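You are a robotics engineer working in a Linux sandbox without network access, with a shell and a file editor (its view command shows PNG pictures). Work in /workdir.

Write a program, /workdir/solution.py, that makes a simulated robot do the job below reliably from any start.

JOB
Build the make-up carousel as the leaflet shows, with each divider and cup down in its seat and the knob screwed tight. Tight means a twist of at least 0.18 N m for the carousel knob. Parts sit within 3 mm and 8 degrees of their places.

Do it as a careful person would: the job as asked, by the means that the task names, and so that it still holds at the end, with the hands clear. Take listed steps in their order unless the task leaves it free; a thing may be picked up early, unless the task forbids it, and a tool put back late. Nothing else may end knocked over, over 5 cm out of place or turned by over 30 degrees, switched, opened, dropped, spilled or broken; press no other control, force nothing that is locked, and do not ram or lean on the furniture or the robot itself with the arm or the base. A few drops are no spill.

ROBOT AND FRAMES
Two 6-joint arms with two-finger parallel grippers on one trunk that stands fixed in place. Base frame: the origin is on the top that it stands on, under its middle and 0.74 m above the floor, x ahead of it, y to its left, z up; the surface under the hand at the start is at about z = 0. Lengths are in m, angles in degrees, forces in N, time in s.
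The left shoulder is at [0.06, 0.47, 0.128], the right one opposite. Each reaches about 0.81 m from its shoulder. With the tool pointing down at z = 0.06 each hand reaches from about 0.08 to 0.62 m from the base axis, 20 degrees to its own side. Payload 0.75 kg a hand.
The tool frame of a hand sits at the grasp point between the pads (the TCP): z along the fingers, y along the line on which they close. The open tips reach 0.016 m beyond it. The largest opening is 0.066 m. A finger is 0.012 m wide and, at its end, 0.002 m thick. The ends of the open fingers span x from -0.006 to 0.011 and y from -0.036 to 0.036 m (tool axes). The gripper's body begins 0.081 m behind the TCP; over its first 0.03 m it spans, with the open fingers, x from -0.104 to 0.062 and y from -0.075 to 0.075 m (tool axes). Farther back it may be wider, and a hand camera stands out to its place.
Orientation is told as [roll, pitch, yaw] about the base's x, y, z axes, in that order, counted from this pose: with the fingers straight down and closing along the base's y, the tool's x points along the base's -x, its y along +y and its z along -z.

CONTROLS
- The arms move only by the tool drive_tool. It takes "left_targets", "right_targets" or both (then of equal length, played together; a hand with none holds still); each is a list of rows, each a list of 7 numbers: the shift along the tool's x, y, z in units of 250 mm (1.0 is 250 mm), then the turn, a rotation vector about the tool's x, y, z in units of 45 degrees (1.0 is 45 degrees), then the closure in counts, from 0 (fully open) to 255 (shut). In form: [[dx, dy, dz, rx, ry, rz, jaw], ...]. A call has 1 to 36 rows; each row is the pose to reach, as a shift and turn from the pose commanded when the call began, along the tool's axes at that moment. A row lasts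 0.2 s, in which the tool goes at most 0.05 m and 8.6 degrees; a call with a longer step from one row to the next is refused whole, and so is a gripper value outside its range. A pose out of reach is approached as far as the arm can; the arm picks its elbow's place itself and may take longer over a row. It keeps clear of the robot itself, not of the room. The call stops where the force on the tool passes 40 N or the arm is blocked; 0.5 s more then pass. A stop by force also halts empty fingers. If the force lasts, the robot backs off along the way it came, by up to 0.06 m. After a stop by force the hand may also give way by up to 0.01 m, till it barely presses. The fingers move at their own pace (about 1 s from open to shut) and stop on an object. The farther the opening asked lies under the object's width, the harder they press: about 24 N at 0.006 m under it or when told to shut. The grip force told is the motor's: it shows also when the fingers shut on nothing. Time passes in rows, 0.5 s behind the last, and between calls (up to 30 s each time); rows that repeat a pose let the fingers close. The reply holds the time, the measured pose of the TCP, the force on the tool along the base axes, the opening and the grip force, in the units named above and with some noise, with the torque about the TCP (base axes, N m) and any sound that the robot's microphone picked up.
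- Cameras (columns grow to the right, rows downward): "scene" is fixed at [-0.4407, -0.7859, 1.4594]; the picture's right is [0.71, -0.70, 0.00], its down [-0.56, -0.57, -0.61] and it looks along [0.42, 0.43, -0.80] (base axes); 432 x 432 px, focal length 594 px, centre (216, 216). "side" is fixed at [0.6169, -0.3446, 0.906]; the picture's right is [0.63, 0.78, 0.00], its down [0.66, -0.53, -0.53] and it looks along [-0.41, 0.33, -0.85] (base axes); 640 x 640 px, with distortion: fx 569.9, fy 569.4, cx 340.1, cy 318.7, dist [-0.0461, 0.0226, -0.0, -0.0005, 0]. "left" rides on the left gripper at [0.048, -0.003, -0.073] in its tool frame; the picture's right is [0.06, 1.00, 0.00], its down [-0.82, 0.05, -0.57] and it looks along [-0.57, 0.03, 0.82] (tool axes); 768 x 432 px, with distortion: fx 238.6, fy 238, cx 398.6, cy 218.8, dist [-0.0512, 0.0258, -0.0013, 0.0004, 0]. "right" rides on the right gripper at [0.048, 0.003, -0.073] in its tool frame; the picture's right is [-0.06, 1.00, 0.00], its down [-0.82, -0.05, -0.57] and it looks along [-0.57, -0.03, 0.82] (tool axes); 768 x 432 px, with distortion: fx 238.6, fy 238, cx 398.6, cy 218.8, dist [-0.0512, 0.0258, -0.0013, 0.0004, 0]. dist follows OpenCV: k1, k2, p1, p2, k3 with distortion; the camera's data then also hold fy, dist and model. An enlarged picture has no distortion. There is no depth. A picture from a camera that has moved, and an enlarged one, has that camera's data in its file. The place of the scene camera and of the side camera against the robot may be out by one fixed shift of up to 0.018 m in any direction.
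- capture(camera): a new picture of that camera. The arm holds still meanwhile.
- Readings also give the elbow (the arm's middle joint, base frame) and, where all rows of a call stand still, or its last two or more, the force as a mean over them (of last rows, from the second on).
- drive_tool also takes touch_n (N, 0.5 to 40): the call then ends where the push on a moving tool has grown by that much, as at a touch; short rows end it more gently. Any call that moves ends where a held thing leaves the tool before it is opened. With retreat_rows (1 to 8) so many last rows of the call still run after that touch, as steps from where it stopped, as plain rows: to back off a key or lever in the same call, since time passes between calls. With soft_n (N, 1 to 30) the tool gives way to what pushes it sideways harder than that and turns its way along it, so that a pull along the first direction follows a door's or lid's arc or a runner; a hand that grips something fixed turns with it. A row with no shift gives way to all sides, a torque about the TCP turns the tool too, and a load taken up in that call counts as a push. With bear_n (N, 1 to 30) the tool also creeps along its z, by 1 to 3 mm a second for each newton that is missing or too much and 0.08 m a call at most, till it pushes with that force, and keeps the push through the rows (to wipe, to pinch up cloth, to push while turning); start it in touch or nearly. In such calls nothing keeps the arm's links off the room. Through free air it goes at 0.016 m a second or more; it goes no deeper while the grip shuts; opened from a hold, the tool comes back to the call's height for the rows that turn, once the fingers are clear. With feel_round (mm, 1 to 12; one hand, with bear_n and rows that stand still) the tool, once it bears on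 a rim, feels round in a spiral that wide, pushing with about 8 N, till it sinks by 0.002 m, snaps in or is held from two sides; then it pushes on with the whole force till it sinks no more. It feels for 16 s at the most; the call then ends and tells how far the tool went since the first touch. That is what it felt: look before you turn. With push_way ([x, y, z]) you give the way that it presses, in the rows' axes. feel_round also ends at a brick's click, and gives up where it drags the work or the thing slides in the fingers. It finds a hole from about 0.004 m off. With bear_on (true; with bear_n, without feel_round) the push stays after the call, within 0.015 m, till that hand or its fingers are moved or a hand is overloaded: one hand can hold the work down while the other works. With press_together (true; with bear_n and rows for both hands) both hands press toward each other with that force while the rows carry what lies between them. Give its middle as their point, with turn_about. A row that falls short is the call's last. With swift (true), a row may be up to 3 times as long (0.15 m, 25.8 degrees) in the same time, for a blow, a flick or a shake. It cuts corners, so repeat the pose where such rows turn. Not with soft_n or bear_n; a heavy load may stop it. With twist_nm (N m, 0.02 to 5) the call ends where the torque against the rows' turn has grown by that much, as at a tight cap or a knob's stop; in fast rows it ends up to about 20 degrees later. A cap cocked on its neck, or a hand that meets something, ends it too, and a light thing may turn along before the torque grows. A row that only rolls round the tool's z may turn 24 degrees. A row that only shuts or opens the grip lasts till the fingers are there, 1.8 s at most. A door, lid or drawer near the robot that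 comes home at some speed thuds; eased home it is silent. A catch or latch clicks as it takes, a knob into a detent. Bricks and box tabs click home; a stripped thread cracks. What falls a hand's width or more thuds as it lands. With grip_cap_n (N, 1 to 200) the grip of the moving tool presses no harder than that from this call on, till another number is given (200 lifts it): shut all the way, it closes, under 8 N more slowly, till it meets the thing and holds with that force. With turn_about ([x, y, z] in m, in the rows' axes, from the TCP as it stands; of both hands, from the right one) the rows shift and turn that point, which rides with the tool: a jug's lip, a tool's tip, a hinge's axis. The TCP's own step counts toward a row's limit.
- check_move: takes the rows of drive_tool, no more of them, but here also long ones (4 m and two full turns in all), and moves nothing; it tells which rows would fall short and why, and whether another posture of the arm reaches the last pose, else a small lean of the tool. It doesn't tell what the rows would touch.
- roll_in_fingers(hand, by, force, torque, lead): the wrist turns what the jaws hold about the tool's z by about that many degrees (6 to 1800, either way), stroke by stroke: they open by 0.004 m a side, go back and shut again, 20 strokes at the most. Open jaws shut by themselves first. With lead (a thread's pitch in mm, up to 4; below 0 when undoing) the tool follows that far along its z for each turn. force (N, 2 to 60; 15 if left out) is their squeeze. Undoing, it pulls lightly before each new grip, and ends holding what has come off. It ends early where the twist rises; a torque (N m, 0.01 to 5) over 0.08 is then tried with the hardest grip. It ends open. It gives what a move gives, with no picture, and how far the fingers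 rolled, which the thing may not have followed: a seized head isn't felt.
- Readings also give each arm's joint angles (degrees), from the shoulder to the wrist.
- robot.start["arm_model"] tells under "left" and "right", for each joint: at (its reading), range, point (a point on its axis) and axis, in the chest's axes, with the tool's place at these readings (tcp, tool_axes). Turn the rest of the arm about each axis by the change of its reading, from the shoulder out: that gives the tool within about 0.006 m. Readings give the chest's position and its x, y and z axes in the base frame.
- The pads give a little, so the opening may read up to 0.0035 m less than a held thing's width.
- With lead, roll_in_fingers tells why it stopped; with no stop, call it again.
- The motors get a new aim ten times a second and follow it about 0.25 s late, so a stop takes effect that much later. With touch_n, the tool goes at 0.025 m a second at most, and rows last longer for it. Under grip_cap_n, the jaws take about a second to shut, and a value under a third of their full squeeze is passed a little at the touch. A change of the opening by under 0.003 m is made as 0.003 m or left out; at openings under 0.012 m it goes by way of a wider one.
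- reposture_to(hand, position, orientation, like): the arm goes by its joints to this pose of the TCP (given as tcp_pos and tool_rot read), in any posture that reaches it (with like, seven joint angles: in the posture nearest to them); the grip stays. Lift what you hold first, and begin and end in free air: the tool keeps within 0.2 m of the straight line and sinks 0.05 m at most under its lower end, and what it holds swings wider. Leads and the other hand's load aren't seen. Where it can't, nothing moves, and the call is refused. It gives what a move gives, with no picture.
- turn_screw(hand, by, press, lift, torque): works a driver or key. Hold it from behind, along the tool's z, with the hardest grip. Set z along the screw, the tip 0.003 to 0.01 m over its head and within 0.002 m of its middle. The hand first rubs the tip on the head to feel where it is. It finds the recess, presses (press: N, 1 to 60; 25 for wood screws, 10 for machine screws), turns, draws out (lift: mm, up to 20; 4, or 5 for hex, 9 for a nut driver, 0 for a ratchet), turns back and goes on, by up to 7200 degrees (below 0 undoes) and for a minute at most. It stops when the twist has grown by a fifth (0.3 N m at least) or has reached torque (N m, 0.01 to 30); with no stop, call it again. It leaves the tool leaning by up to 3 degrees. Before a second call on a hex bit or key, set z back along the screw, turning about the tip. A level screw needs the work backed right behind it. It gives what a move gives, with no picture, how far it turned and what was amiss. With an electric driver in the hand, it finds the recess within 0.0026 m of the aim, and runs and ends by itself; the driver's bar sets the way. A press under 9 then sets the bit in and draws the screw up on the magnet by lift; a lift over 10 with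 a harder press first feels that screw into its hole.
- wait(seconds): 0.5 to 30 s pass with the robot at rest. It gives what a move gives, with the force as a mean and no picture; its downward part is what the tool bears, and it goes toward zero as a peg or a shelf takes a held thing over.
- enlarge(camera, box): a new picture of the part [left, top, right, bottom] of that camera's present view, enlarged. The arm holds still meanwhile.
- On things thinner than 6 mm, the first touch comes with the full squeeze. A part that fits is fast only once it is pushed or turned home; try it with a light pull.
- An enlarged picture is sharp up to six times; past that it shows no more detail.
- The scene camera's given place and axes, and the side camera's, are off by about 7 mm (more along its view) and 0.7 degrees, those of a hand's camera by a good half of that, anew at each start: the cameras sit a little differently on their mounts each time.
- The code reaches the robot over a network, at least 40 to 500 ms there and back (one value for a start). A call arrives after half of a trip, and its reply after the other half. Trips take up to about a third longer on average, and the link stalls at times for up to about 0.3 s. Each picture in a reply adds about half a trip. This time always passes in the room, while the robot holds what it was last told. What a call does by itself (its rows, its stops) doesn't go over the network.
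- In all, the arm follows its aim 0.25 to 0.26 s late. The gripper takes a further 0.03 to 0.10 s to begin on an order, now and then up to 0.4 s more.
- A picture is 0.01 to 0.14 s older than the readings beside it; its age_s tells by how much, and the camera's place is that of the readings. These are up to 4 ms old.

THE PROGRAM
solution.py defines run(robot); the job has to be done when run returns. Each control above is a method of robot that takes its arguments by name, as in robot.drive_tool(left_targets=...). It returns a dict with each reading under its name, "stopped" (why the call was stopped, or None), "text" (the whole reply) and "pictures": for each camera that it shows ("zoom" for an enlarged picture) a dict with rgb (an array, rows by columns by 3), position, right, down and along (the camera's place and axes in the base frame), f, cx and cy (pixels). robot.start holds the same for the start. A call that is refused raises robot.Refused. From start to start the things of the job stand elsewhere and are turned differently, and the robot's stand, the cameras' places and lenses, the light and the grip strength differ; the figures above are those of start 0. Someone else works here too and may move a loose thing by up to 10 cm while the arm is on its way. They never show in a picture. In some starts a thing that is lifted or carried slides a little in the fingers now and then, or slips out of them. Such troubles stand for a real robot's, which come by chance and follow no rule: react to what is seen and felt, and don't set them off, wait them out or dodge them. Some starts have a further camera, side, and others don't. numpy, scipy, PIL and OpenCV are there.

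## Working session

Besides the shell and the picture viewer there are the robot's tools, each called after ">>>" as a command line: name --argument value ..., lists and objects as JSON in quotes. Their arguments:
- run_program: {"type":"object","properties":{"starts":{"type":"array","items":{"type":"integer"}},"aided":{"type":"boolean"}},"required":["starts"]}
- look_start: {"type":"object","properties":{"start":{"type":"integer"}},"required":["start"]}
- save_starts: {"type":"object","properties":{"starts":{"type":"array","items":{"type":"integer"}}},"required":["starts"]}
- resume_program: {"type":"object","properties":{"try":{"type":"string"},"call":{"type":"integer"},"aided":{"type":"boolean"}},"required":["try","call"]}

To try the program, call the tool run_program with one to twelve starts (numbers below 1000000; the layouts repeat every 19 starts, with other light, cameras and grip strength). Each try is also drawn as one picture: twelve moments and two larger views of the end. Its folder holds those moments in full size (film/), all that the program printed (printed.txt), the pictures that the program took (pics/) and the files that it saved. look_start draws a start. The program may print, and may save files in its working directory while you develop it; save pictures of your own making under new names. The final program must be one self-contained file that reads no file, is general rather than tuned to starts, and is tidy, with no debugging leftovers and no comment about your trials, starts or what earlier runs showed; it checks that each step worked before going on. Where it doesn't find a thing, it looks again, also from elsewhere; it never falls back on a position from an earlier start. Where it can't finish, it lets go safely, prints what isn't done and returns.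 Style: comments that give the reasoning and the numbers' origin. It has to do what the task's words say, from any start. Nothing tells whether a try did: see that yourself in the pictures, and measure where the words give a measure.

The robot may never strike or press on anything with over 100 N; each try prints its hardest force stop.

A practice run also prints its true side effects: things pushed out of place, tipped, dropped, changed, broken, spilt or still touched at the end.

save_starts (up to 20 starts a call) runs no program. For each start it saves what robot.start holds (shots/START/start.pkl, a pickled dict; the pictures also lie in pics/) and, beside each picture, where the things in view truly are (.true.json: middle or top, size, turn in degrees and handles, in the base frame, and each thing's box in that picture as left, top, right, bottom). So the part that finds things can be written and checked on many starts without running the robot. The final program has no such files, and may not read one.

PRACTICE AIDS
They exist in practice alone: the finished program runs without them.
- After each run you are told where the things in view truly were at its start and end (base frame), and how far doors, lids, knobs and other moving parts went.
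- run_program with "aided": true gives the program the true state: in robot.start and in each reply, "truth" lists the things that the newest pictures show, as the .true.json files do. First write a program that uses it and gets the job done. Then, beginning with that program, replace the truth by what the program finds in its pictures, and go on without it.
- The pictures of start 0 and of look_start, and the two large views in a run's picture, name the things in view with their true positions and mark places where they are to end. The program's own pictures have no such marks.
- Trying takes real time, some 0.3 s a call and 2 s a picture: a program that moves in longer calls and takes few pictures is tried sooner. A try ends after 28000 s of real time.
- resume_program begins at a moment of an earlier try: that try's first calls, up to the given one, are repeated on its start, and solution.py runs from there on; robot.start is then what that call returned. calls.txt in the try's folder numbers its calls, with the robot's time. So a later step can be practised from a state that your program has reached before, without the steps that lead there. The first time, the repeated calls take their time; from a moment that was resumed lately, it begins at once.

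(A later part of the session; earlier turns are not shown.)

```bash
cd /workdir && sed -n 1,700p solution.py
```

```text
"""Builds the make-up carousel in the leaflet's order, and screws its knob tight.

The arms' readings are millimetres and degrees off, which is more than the parts' fits allow. So
all is done by the hand cameras: the edges of each part's shape are matched with enlarged pictures,
and one Kalman filter learns from these matches both where the parts are and how the arms err.
A part is measured against its seat before it goes in, and again once it has been let go. A step
that goes wrong raises Trouble; the hands then draw back, look again and try another grip.
"""
import contextlib
import functools
import itertools

import cv2
import numpy as np
from numpy.linalg import inv, norm
from scipy.spatial import ConvexHull
from scipy.spatial.transform import Rotation

# ---------------------------------------------------------------------------
# Poses (4 x 4 matrices, lengths in mm) and the arm's kinematics
# ---------------------------------------------------------------------------

DEG = np.pi / 180
IDENTITY = np.eye(4)


def pose(position=(0, 0, 0), rotation=np.eye(3)):
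    T = IDENTITY.copy()
    T[:3, :3], T[:3, 3] = rotation, position
    return T


def shift(x=0.0, y=0.0, z=0.0):
    return pose((x, y, z))


def turn(axis, angle):
    """A turn by `angle` radians about the axis 'x', 'y' or 'z'."""
    i, j = {'x': (1, 2), 'y': (2, 0), 'z': (0, 1)}[axis]
    T = IDENTITY.copy()
    T[i, i] = T[j, j] = np.cos(angle)
    T[j, i], T[i, j] = np.sin(angle), -np.sin(angle)
    return T


def from_vector(v):
    """The pose for a shift v[:3] and a rotation vector v[3:]."""
    return pose(v[:3], cv2.Rodrigues(np.array(v[3:], float))[0])


def to_vector(T):
    return np.r_[T[:3, 3], Rotation.from_matrix(T[:3, :3]).as_rotvec()]


def apply(T, points):
    return np.asarray(points) @ T[:3, :3].T + T[:3, 3]


def adjoint(T):
    """Carries a small motion (shift, turn) from T's own axes to the outer frame."""
    x, y, z = T[:3, 3]
    A = np.zeros((6, 6))
    A[:3, :3] = A[3:, 3:] = T[:3, :3]
    A[:3, 3:] = np.array([[0, -z, y], [z, 0, -x], [-y, x, 0]]) @ T[:3, :3]
    return A


def lean(T):
    """The angle between T's z axis and the z axis of the outer frame."""
    return np.arccos(np.clip(T[2, 2], -1, 1))


def bearing(vector):
    return np.arctan2(vector[1], vector[0])


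def spread(xy, z, tilt, yaw):
    """Standard deviations of a pose in its own axes, from mm and degrees."""
    return np.array([xy, xy, z, tilt * DEG, tilt * DEG, yaw * DEG])


FINGERS_DOWN = np.diag([-1.0, 1, -1, 1])
# From arm_model: the shoulders, and the lengths of upper arm, forearm and wrist to TCP.
SHOULDER = {'left': np.array([60.0, 470, 128]), 'right': np.array([60.0, -470, 128])}
UPPER_ARM, FOREARM, HAND_LENGTH = 305.94, 300.0, 199.7
JOINT_AXES = 'zyyzyz'


def joint_frames(q):
    """The frame of each joint, from the shoulder, for the joint angles q."""
    T, frames = IDENTITY, []
    for axis, angle, length in zip(JOINT_AXES, q, (0, 0, UPPER_ARM, FOREARM, 0, 0)):
        link = turn(axis, angle)
        link[2, 3] = length
        T = T @ link
        frames.append(T)
    return frames


def forward(q):
    """The tool's pose, from the shoulder."""
    return joint_frames(q)[-1] @ shift(z=HAND_LENGTH)


def inverse(T):
    """Joint angles, elbow up, for the tool pose T. Out of reach, the elbow is straight."""
    wrist = T[:3, 3] - T[:3, 2] * HAND_LENGTH
    cosine = (wrist @ wrist - UPPER_ARM**2 - FOREARM**2) / (2 * UPPER_ARM * FOREARM)
    waist, elbow = bearing(wrist), np.arccos(np.clip(cosine, -1, 1))
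    shoulder = (np.arctan2(norm(wrist[:2]), wrist[2])
                - np.arctan2(FOREARM * np.sin(elbow), UPPER_ARM + FOREARM * np.cos(elbow)))
    M = (turn('z', waist) @ turn('y', shoulder + elbow)).T[:3, :3] @ T[:3, :3]
    return np.array([waist, shoulder, elbow, np.arctan2(M[1, 2], M[0, 2]),
                     np.arccos(np.clip(M[2, 2], -1, 1)), np.arctan2(M[2, 1], -M[2, 0])])


# ---------------------------------------------------------------------------
# Shapes of the parts and of the hand
# ---------------------------------------------------------------------------

class Shape:
    """A part as sampled edges, to match with pictures, and solids, which hide what is behind.

    Its origin is the middle of its underside and z is its axis. Where an edge borders a narrow
    top face, `dark` points to the darker side: that tells apart two edges 2 mm from each other.
    """

    def __init__(self, colour, radius, height, symmetry):
        self.colour, self.radius, self.height = colour, radius, height
        self.symmetry = symmetry  # equal positions in one turn about z; 0 for a round part
        self.middle = np.array([0, 0, height / 2])
        self.reach = np.hypot(radius, height / 2)
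        self.edges = np.zeros((0, 3, 3))  # per sample: point, tangent, dark
        self.barrels, self.solids = [], []

    def add(self, points, tangents, dark):
        samples = np.stack(np.broadcast_arrays(points, tangents, dark), 1)
        self.edges = np.concatenate([self.edges, samples])

    def circle(self, radius, z, dark=0, at=(0, 0)):
        count = int(14 * np.sqrt(radius))
        angle = np.linspace(0, 2 * np.pi, count, endpoint=False)
        out = np.c_[np.cos(angle), np.sin(angle), np.zeros(count)]
        self.add(out * radius + [*at, z], np.cross([0, 0, 1], out), out * dark)

    def line(self, a, b, dark=(0, 0, 0), copies=1):
        """A straight edge, with copies evenly spaced round z."""
        a, b = np.array(a, float), np.array(b, float)
        points = np.linspace(a, b, int(2.4 * np.sqrt(norm(b - a))))
        for k in range(copies):
            R = turn('z', 2 * np.pi * k / copies)[:3, :3]
            self.add(points @ R.T, R @ (b - a) / norm(b - a), R @ dark)

    def square(self, half, z, dark=0):
        """The straight stretches of a square with rounded corners."""
        self.line((half, -0.75 * half, z), (half, 0.75 * half, z), (dark, 0, 0), copies=4)

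    def tube(self, radius, low, high, bore=0, at=(0, 0), outline=False):
        self.solids.append((through_disc, np.array(at), radius, bore, low, high))
        if outline:
            self.barrels.append((radius, low + 1.5, high - 1.5))

    def block(self, half, low, high, bore=0, at=(0, 0)):
        self.solids.append((through_rectangle, np.array(at), np.array(half), bore, low, high))

    def samples(self, eye):
        """The edge samples that the part itself leaves visible from `eye`."""
        found = [self.edges]
        for radius, low, high in self.barrels:
            graze = np.arccos(radius / max(radius, norm(eye[:2])))
            for angle in bearing(eye) + np.array([graze, -graze]):
                side = np.zeros((int(2.4 * np.sqrt(high - low)), 3, 3))
                side[:, 0, :2] = radius * np.cos(angle), radius * np.sin(angle)
                side[:, 0, 2], side[:, 1, 2] = np.linspace(low, high, len(side)), 1
                found.append(side)
        found = np.concatenate(found)
        return found[~self.hides(found[:, 0], eye)]

    def cloud(self):
        """Points about 5 mm apart on the edges and walls, to keep the hand away from."""
        points = [self.edges[:, 0]]
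        for through, at, outer, _, low, high in self.solids:
            angle = np.linspace(0, 2 * np.pi, 8 + int(np.max(outer)), endpoint=False)
            out = np.c_[np.cos(angle), np.sin(angle)] + 1e-6
            wall = at + out * through(0 * out, out, outer)[1][:, None]
            points += [np.c_[wall, np.full(len(wall), z)] for z in np.arange(high, low, -8)]
        points = np.concatenate(points)
        return points[np.unique(np.round(points / 4), axis=0, return_index=True)[1]]

    def hull(self):
        """A simple convex body round the part: its outermost points in 50 directions."""
        directions = [(np.cos(a), np.sin(a), z) for a in np.arange(12) * 30 * DEG
                      for z in (-2, -0.5, 0.5, 2)] + [(0, 0, 1), (0, 0, -1)]
        return Convex(self.cloud[np.unique((self.cloud @ np.transpose(directions)).argmax(0))])

    def hides(self, points, eye, grow=-0.25):
        """Which points lie behind a solid. Solids shrink a little so as not to hide their edges."""
        rays = eye - points
        rays[abs(rays) < 1e-6] = 1e-6
        hidden = np.zeros(len(points), bool)
        for through, at, outer, bore, low, high in self.solids:
            flat = points[:, :2] - at, rays[:, :2]
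            enter, leave = through(*flat, outer + grow)
            ends = (np.array([[low - grow], [high + grow]]) - points[:, 2]) / rays[:, 2]
            enter = np.maximum(np.maximum(enter, ends.min(0)), 0)
            leave = np.minimum(np.minimum(leave, ends.max(0)), 1)
            hit = enter < leave
            if bore:
                bore_enter, bore_leave = through(*flat, bore - grow)
                hit &= (bore_enter > enter) | (bore_leave < leave)
            hidden |= hit
        return hidden


def through_disc(start, ray, radius):
    """Where along each ray it enters and leaves a disc round the origin."""
    a, b = (ray * ray).sum(1), (start * ray).sum(1)
    root = np.sqrt(np.maximum(b * b - a * ((start * start).sum(1) - radius**2), 0))
    return (-b - root) / a, (-b + root) / a


def through_rectangle(start, ray, half):
    a, b = (-half - start) / ray, (half - start) / ray
    return np.minimum(a, b).max(1), np.maximum(a, b).min(1)


# The parts' measures are taken from enlarged pictures. Chamfered rims show 0.6 mm under the top.

def foot_shape():
    shape = Shape('white', 68, 51, 0)
    shape.circle(68, 0)
    shape.circle(66.2, 12, dark=1)
    shape.tube(66.2, 0, 12)
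    shape.tube(6, 12, 50.5, outline=True)  # the pin
    shape.circle(4, 51)
    return shape


def ring_shape():
    shape = Shape('dark', 21, 9, 0)
    for radius, z in (21, 0), (21, 9), (7.5, 9), (6.5, 8):
        shape.circle(radius, z)
    shape.tube(21, 0, 9, bore=7.5)
    shape.tube(21, 0, 8, bore=6.5)
    return shape


def tray_shape(radius, rim, height):
    """The floor and the rim, 2 mm wide, of the turntable, the cup tray and the dish."""
    shape = Shape('pink', radius, height, 4)
    shape.circle(radius, rim, dark=1)
    shape.circle(radius - 2.05, rim, dark=-1)
    shape.circle(radius, 0.3)
    shape.circle(radius - 2.05, FLOOR)
    shape.tube(radius, 0, rim, bore=radius - 2.05)
    shape.tube(radius, 0, FLOOR)
    return shape


def turntable_shape():
    shape = tray_shape(85, 15.4, 146)
    shape.circle(15.9, 29.4, dark=1)
    shape.tube(15.9, 13, 29.4, outline=True)
    for side in 1, -1:  # the rails of the four slots
        shape.line((19, side * 2.47, 13.6), (79, side * 2.47, 13.6), (0, -side, 0), copies=4)
        shape.line((19, side * 5.26, 13.6), (79, side * 5.26, 13.6), (0, side, 0), copies=4)
        shape.block((83, 1.4), 0, 13.6, at=(0, side * 3.87))
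        shape.block((1.4, 83), 0, 13.6, at=(side * 3.87, 0))
    for low in 33, 81:  # the post
        shape.line((5.8, 5.8, low), (5.8, 5.8, low + 46), copies=4)
    shape.square(4.5, 133, dark=1)
    shape.block((5.8, 5.8), 0, 131.5)
    shape.tube(2.95, 133, 146, outline=True)  # the stud
    shape.circle(2, 146)
    return shape


def with_hub(shape):
    """Adds the square hub of the cup tray and the dish."""
    shape.square(11.05, shape.height, dark=1)
    shape.square(6.25, shape.height, dark=-1)
    shape.line((10.5, 10.5, 5), (10.5, 10.5, shape.height - 1), copies=4)
    shape.block((10.5, 10.5), 0, shape.height, bore=6.25)
    return shape


def cup_tray_shape():
    shape = with_hub(tray_shape(74, 11.4, 20))
    for seat in itertools.product((SEAT, -SEAT), repeat=2):
        shape.circle(19.05, 12.6, dark=1, at=seat)
        shape.circle(16.6, 12.6, dark=-1, at=seat)
        shape.tube(19.05, 0, 12.6, bore=16.6, at=seat)
    return shape


def sleeve_shape():
    shape = Shape('cream', 15, 34, 4)
    for half, z in (11, 34), (7.3, 34), (6.3, 33), (11, 0), (7.3, 0), (6.3, 1):
        shape.square(half, z)
    shape.line((10.5, 10.5, 2), (10.5, 10.5, 32), copies=4)
    shape.block((10.5, 10.5), 0, 34, bore=7.3)
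    shape.block((10.5, 10.5), 1, 33, bore=6.3)
    return shape


def divider_shape():
    shape = Shape('cream', 31.5, 58, 2)
    for side in 1, -1:
        shape.line((side * 31.4, 1.9, 6), (side * 31.4, 1.9, 52), copies=2)
    for z in 0.2, 57.8:
        shape.line((-25, 1.9, z), (25, 1.9, z), copies=2)
    shape.block((31.4, 1.9), 0.2, 57.8)
    return shape


def cup_shape():
    shape = Shape('green', 16, 46, 0)
    shape.circle(16, 46, dark=1)
    shape.circle(14.4, 46, dark=-1)
    shape.circle(16, 1)
    shape.circle(14.4, FLOOR)
    shape.tube(16, 1, 46, bore=14.4, outline=True)
    shape.tube(15, 1, FLOOR)
    return shape


def knob_shape():
    shape = Shape('gold', 15, 31, 0)
    for radius, z in (10.4, 0), (10.4, 14.5), (15, 17.1), (15, 28.2):
        shape.circle(radius, z)
    shape.tube(10.4, 0, 16, outline=True)
    shape.tube(15, 17.1, 28.2, outline=True)
    shape.tube(10, 28, 30)  # the dome
    return shape


FLOOR = 3.0             # thickness of the trays' floors
SEAT = 50 / np.sqrt(2)  # the cups' seats lie 50 mm out, on the hub's diagonals
SHAPES = {'foot': foot_shape(), 'ring': ring_shape(), 'turntable': turntable_shape(),
          'sleeve': sleeve_shape(), 'divider': divider_shape(), 'cup tray': cup_tray_shape(),
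          'cup': cup_shape(), 'dish': with_hub(tray_shape(28, 9.4, 16)), 'knob': knob_shape()}


class Convex:
    """The convex hull of some corners, as the planes of its faces."""

    def __init__(self, corners):
        self.corners = np.array(corners, float)
        self.planes = np.unique(ConvexHull(self.corners).equations.round(4), axis=0)

    def cloud(self):
        """Points on the lines between the corners."""
        pairs = itertools.combinations(self.corners, 2)
        return np.vstack([np.linspace(a, b, 2 + int(norm(b - a) / 25)) for a, b in pairs])

    def heights(self, points):
        return points @ self.planes[:, :3].T + self.planes[:, 3]

    def distance(self, points):
        """Never more than the true distance; below zero inside."""
        return self.heights(points).max(1)

    def hides(self, points, eye, grow):
        start, end = self.heights(points) - grow, self.heights(eye) - grow
        with np.errstate(divide='ignore', invalid='ignore'):
            crossing = start / (start - end)
        enter = np.where(start > 0, np.where(end > 0, 2, crossing), 0).max(1)
        return enter < np.where((start <= 0) & (end > 0), crossing, 1).min(1)


def box(x, y, z):
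    return Convex(list(itertools.product(x, y, z)))


# The hand in its tool frame, within the envelope of the robot's description, as pictures show it.
TIP = 16.0
OPEN = 66.0
HAND_BODY = [box((-24, 24), (-77, 77), (-120, -79)),     # rail
             box((-44, 27), (-26, 26), (-140, -80)),     # housing
             box((-116, -44), (-25, 25), (-136, -82)),   # box on the far side
             box((-32, 32), (-32, 32), (-230, -140))]    # wrist
HAND_CAMERA = box((20, 63), (-12, 12), (-98, -71))
# A finger is a wedge. Each section is z, the ends in x, and its inner and outer face from the pad.
FINGER_SECTIONS = [(TIP, -6.5, 6.5, 0, 3), (-40, -24, 20, 5, 25), (-54, -28, 28, 6, 26),
                   (-80, -24, 24, 6, 26)]
FINGERS = {sign: [Convex([(x, sign * y, z) for z, x0, x1, y0, y1 in pair
                          for x in (x0, x1) for y in (y0, y1)])
                  for pair in zip(FINGER_SECTIONS, FINGER_SECTIONS[1:])] for sign in (1, -1)}


def finger_bodies(gap):
    """The convex pieces of both fingers, each with its offset in the tool frame."""
    return [(piece, np.array([0, sign * gap / 2, 0]))
            for sign in (1, -1) for piece in FINGERS[sign]]


def hand_bodies(gap):
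    return finger_bodies(gap) + [(body, np.zeros(3)) for body in HAND_BODY + [HAND_CAMERA]]


# ---------------------------------------------------------------------------
# What is where: one Kalman filter over the arms' errors and all parts' poses
# ---------------------------------------------------------------------------

class Scene:
    """Holds the frames, six unknowns each, and their joint covariance."""

    def __init__(self):
        self.frames, self.parts, self.arms = [], [], []
        self.covariance = np.zeros((0, 0))

    def enlist(self, frame):
        self.frames.append(frame)
        self.covariance = np.pad(self.covariance, (0, 6))
        return slice(len(self.covariance) - 6, len(self.covariance))

    def known(self, but=()):
        return [part for part in self.parts if part.is_known() and part not in but]

    def relative(self, frame, other):
        """The pose of `other` in `frame`, and how the unknowns move it, in its own axes."""
        (A, moves_a), (B, moves_b) = frame.locate(), other.locate()
        return inv(A) @ B, adjoint(inv(B)) @ (moves_b - moves_a)

    def expect(self, camera, part):
        T, H = self.relative(camera, part)
        return T, H @ self.covariance @ H.T

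    def update(self, camera, part, T, A, b, limit=np.inf):
        """Takes in the equations A x = b of a fit at T, unless they surprise beyond `limit`."""
        expected, H = self.relative(camera, part)
        PH = self.covariance @ H.T
        damping = inv(np.eye(6) + A @ H @ PH)
        push = damping @ (b + A @ to_vector(inv(expected) @ T))
        if push @ H @ PH @ push > limit:
            return False
        step = PH @ push
        self.covariance -= PH @ damping @ A @ PH.T
        self.covariance = (self.covariance + self.covariance.T) / 2
        for frame in self.frames:
            if frame.T is not None:
                frame.nudge(step[frame.slots])
        return True


class Frame:
    """A pose T in a parent frame (None for the room), with its uncertainty in the scene."""

    def __init__(self, scene, parent, T, sigma):
        self.scene, self.slots = scene, scene.enlist(self)
        self.reset(parent, T, sigma)

    def reset(self, parent, T, sigma):
        """Forgets what was known of this frame."""
        self.parent, self.T, self.sigma = parent, T, sigma
        self.scene.covariance[self.slots] = self.scene.covariance[:, self.slots] = 0
        self.loosen(sigma)

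    def play(self, sigma):
        """The covariance of an unseen move of about that size."""
        return np.diag(sigma**2)

    def loosen(self, sigma):
        self.scene.covariance[self.slots, self.slots] += self.play(sigma)

    def nudge(self, step):
        self.T = self.T @ from_vector(step)

    def is_known(self):
        return self.T is not None and (self.parent is None or self.parent.is_known())

    def place(self):
        """The pose in the room."""
        return self.T if self.parent is None else self.parent.place() @ self.T

    def locate(self):
        """The pose in the room, and the small motion that each unknown gives it."""
        if self.parent is None:
            T, moves = self.T, np.zeros((6, len(self.scene.covariance)))
        else:
            T, moves = self.parent.locate()
            T = T @ self.T
        moves[:, self.slots] = adjoint(T)
        return T, moves


class Joints(Frame):
    """The arm from shoulder to tool. Its unknowns are the offsets of the six joints' readings."""

    def __init__(self, scene, base, sigma):
        super().__init__(scene, base, IDENTITY, sigma)
        self.offsets = self.q = np.zeros(6)

    def set(self, q):
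        self.q, self.T = q, forward(q + self.offsets)

    def nudge(self, step):
        self.offsets = self.offsets + step
        self.set(self.q)

    def locate(self):
        base, moves = self.parent.locate()
        frames = joint_frames(self.q + self.offsets)
        moves[:, self.slots] = np.transpose([adjoint(base @ T)[:, 3 + 'xyz'.index(axis)]
                                             for T, axis in zip(frames, JOINT_AXES)])
        return base @ self.T, moves


class Part(Frame):
    """A part of the carousel. Its parent is the room, a tool, or the part that it sits on."""

    def __init__(self, scene, kind):
        self.kind, self.shape = kind, SHAPES[kind]
        super().__init__(scene, None, None, np.zeros(6))
        self.trust = self.score = 0  # the sum of the scores of its fits, and the last of them
        self.last_place = self.seat = None
        self.given_up = False        # a search of the whole table has not brought it to light
        scene.parts.append(self)

    def is_held(self):
        return any(self.parent is arm.tool for arm in self.scene.arms)

    def play(self, sigma):
        ways = np.eye(6)
        if self.is_held():  # it can slide along the pads, and swing about the line between them
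            ways = adjoint(inv(self.T)) * [1, 0.25, 1, 0.25, 1.4, 0.25]
        if not self.shape.symmetry:  # a round part's turn neither shows nor matters
            ways[5] = 0
        return ways * sigma**2 @ ways.T

    def lose(self):
        """Has the part sought anew, unless it is in the carousel, which is sought as a whole."""
        if self.seat is None and not any(part.parent is self for part in self.scene.parts):
            self.trust, self.last_place = 0, self.middle()
            self.reset(None, None, np.zeros(6))

    def middle(self):
        return apply(self.place(), self.shape.middle) if self.is_known() else self.last_place

    def hand_over(self, parent, sigma):
        """Keeps the part where it is, but ties it to another parent."""
        self.reset(parent, inv(parent.place()) @ self.place() if parent else self.place(), sigma)


# ---------------------------------------------------------------------------
# Matching a shape's edges with a picture
# ---------------------------------------------------------------------------

# Brightness and two colour differences; the latter count more, as shadows leave them alone.
CHANNELS = np.array([[1 / 3, 1 / 3, 1 / 3], [2, -2, 0], [0, -1.5, 1.5]], np.float32)
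CLEAR_EDGE = 0.05  # relative change per pixel of an edge that stands well out of the grain


def camera_pose(picture):
    axes = np.c_[picture['right'], picture['down'], picture['along']]
    return pose(1000 * np.array(picture['position']), Rotation.from_matrix(axes).as_matrix())


class Image:
    """An enlarged picture, which has no distortion. Poses here are in the camera's axes."""

    def __init__(self, picture):
        self.rgb = cv2.GaussianBlur(picture['rgb'].astype(np.float32), (0, 0), 0.7)
        self.f = picture['f']
        self.centre = np.array([picture['cx'], picture['cy']]) - 0.5
        self.size = np.array(self.rgb.shape[1::-1])
        self.cells = {}

    def project(self, points):
        return self.f * points[..., :2] / np.maximum(points[..., 2:], 1) + self.centre

    def inside(self, pixels, margin=4):
        return ((pixels > margin) & (pixels < self.size - margin)).all(-1)

    def trace(self, samples, T):
        """Each sample's pixel, and the normal of its edge there, pointing to the dark side."""
        points = apply(T, samples[:, 0])
        pixels = self.project(points)
        along, dark = (self.project(points + 0.1 * samples[:, k] @ T[:3, :3].T) - pixels
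                       for k in (1, 2))
        normals = along[:, ::-1] * [1, -1] / (norm(along, axis=1)[:, None] + 1e-9)
        return pixels, normals * np.where((normals * dark).sum(1) < 0, -1, 1)[:, None]

    def find_edges(self, samples, T, reach):
        """Per sample: the edge found within `reach` px, its normal, offset and clearness (0..1)."""
        pixels, normals = self.trace(samples, T)
        steps = np.arange(-reach - 1, reach + 1.1, 0.5)
        across = pixels[:, None] + steps[:, None] * normals[:, None]
        profile = 0
        for k in (-1.5, 0, 1.5):
            at = (across + k * normals[:, None, ::-1] * [1, -1]).astype(np.float32)
            profile += cv2.remap(self.rgb, at, None, cv2.INTER_LINEAR,
                                 borderMode=cv2.BORDER_REPLICATE) / 3
        slope = (profile[:, 2:] - profile[:, :-2]) / (profile.mean(1, keepdims=True) + 12)
        slope, steps = slope @ CHANNELS.T, steps[1:-1]
        slope[samples[:, 2].any(1)[:, None] & (slope[..., 0] > 0), 0] = 0
        strength = norm(slope, axis=2)
        before, here, after = strength[:, :-2], strength[:, 1:-1], strength[:, 2:]
        peaks = here * ((here > before) & (here >= after))
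        best = (np.sqrt(peaks) * np.exp(-0.85 * (steps[1:-1] / reach)**2)).argmax(1)
        a, b, c, peak = (v[np.arange(len(best)), best] for v in (before, here, after, peaks))
        offset = steps[best + 1] + 0.25 * (a - c) / np.minimum(a - 2 * b + c, -1e-6) * (peak > 0)
        clear = np.clip((peak / CLEAR_EDGE - 0.25) / 0.75, 0, 1)
        return pixels + offset[:, None] * normals, normals, offset, clear

    def equations(self, points, edges, T, tolerance):
        """The normal equations A x = b for the motion x that lays the points on their edges."""
        found, normals, _, clear = edges
        seen = apply(T, points)
        miss = ((found - self.project(seen)) * normals).sum(1)
        pull = np.c_[normals, -(normals * seen[:, :2]).sum(1) / seen[:, 2]] * self.f / seen[:, 2:]
        pull = pull @ T[:3, :3]
        J = np.c_[pull, np.cross(points, pull)]
        weighted = J.T * clear / (1 + (miss / tolerance)**2)**2
        return weighted @ J, weighted @ miss

    def fit(self, samples, T, expected, information, reaches):
        """Moves the pose T onto the picture's edges, held weakly to the `expected` pose."""
        for reach in reaches:
            edges = self.find_edges(samples, T, reach)
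            for _ in range(3):
                A, b = self.equations(samples[:, 0], edges, T, reach / 2)
                trust = min(1, 3 / reach)**2  # far matches are often the wrong edge
                b = trust * b + information @ to_vector(inv(T) @ expected)
                T = T @ from_vector(np.linalg.solve(trust * A + information, b))
        return T

    def support(self, samples, T):
        """The share of the samples that lie on an edge of the picture."""
        _, _, offset, clear = self.find_edges(samples, T, 3)
        return np.mean(clear * np.exp(-(offset / 1.3)**2))

    def directions(self):
        """For eight directions of the normal: how clear an edge of that direction is, per pixel."""
        level = cv2.blur(self.rgb, (9, 9)) + 12
        dx, dy = ((cv2.Sobel(self.rgb, -1, *order, scale=1 / 8) / level) @ CHANNELS.T
                  for order in ((1, 0), (0, 1)))
        cos2, sin2 = (cv2.GaussianBlur(v.sum(2), (0, 0), 1) for v in (dx**2 - dy**2, 2 * dx * dy))
        energy = np.hypot(cos2, sin2) + 1e-9
        clear = np.clip(np.sqrt(energy) / CLEAR_EDGE - 0.3, 0, 1)
        return [clear * np.maximum((cos2 * np.cos(a) + sin2 * np.sin(a)) / energy, 0)**2
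                for a in np.arange(8, dtype=np.float32) * np.float32(np.pi / 4)]

    def coarse(self, cell):
        """The same in cells of so many pixels, which forgives an edge for being a cell off."""
        if cell not in self.cells:
            kernel = np.ones((cell + 1, cell + 1))
            self.cells[cell] = np.array([
                cv2.GaussianBlur(cv2.dilate(layer, kernel)[::cell, ::cell], (0, 0), 0.6)
                for layer in self.directions])
        return self.cells[cell]

    def slide(self, samples, T, cell, reach):
        """Shifts the samples' outline by up to `reach` px: the best match, and the pose for it."""
        layers = self.coarse(cell)
        pixels, normals = self.trace(samples[::1 + len(samples) // 150], T)
        layer = np.round(np.arctan2(normals[:, 1], normals[:, 0]) * 8 / np.pi).astype(int) % 8
        steps = np.arange(-int(reach / cell + 1), int(reach / cell + 1) + 1)
        columns, rows = (np.clip(np.round(pixels[:, k, None] / cell).astype(int) + steps,
                                 0, layers.shape[2 - k] - 1) for k in (0, 1))
        match = layers[layer[:, None, None], rows[:, :, None], columns[:, None, :]].mean(0)
        row, column = np.unravel_index(match.argmax(), match.shape)
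        depth = apply(T, samples[:, 0].mean(0))[2]
        return match[row, column], shift(*steps[[column, row]] * cell * depth / self.f) @ T


# ---------------------------------------------------------------------------
# Following and finding parts in a hand camera's picture
# ---------------------------------------------------------------------------

BOARD = 6.0        # thickness of the boards that most parts stand on
GOOD_FIT = 0.55    # a right fit has 0.7 to 0.95 of its samples on edges, a wrong one under 0.5
SURE_FIT = 0.68
SURPRISE = 40      # chi-square (6 degrees of freedom) beyond which a part has moved
SHAPE_SLACK, MOVED = spread(0.4, 0.4, 0.3, 0.3), spread(5, 5, 5, 5)
# Fixed random directions, to try a fit from several sides of an uncertain pose.
SCATTER = np.random.default_rng(0).normal(size=(24, 6))


def colour_mask(rgb, colour):
    """Grey, cream and wood lie on one line of hues; pink and green lie off it, gold beyond."""
    level = np.log(rgb + 6)
    yellow = level[..., 1] - level[..., 2]
    red = level[..., 0] - level[..., 1] - yellow / 2
    if colour == 'pink':
        return (red > 0.13) & (yellow < 0.3)
    if colour == 'green':
        return (red < -0.13) & (level[..., 1] > level[..., 0] + 0.05)
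    if colour == 'gold':
        return yellow > 0.56
    return (abs(red) < 0.13) & (yellow < (0.25 if colour == 'dark' else 0.36))


def resting(shape, T):
    """T moved so that the part lies on z = 0, with its middle over the origin."""
    x, y, _ = apply(T, shape.middle)
```

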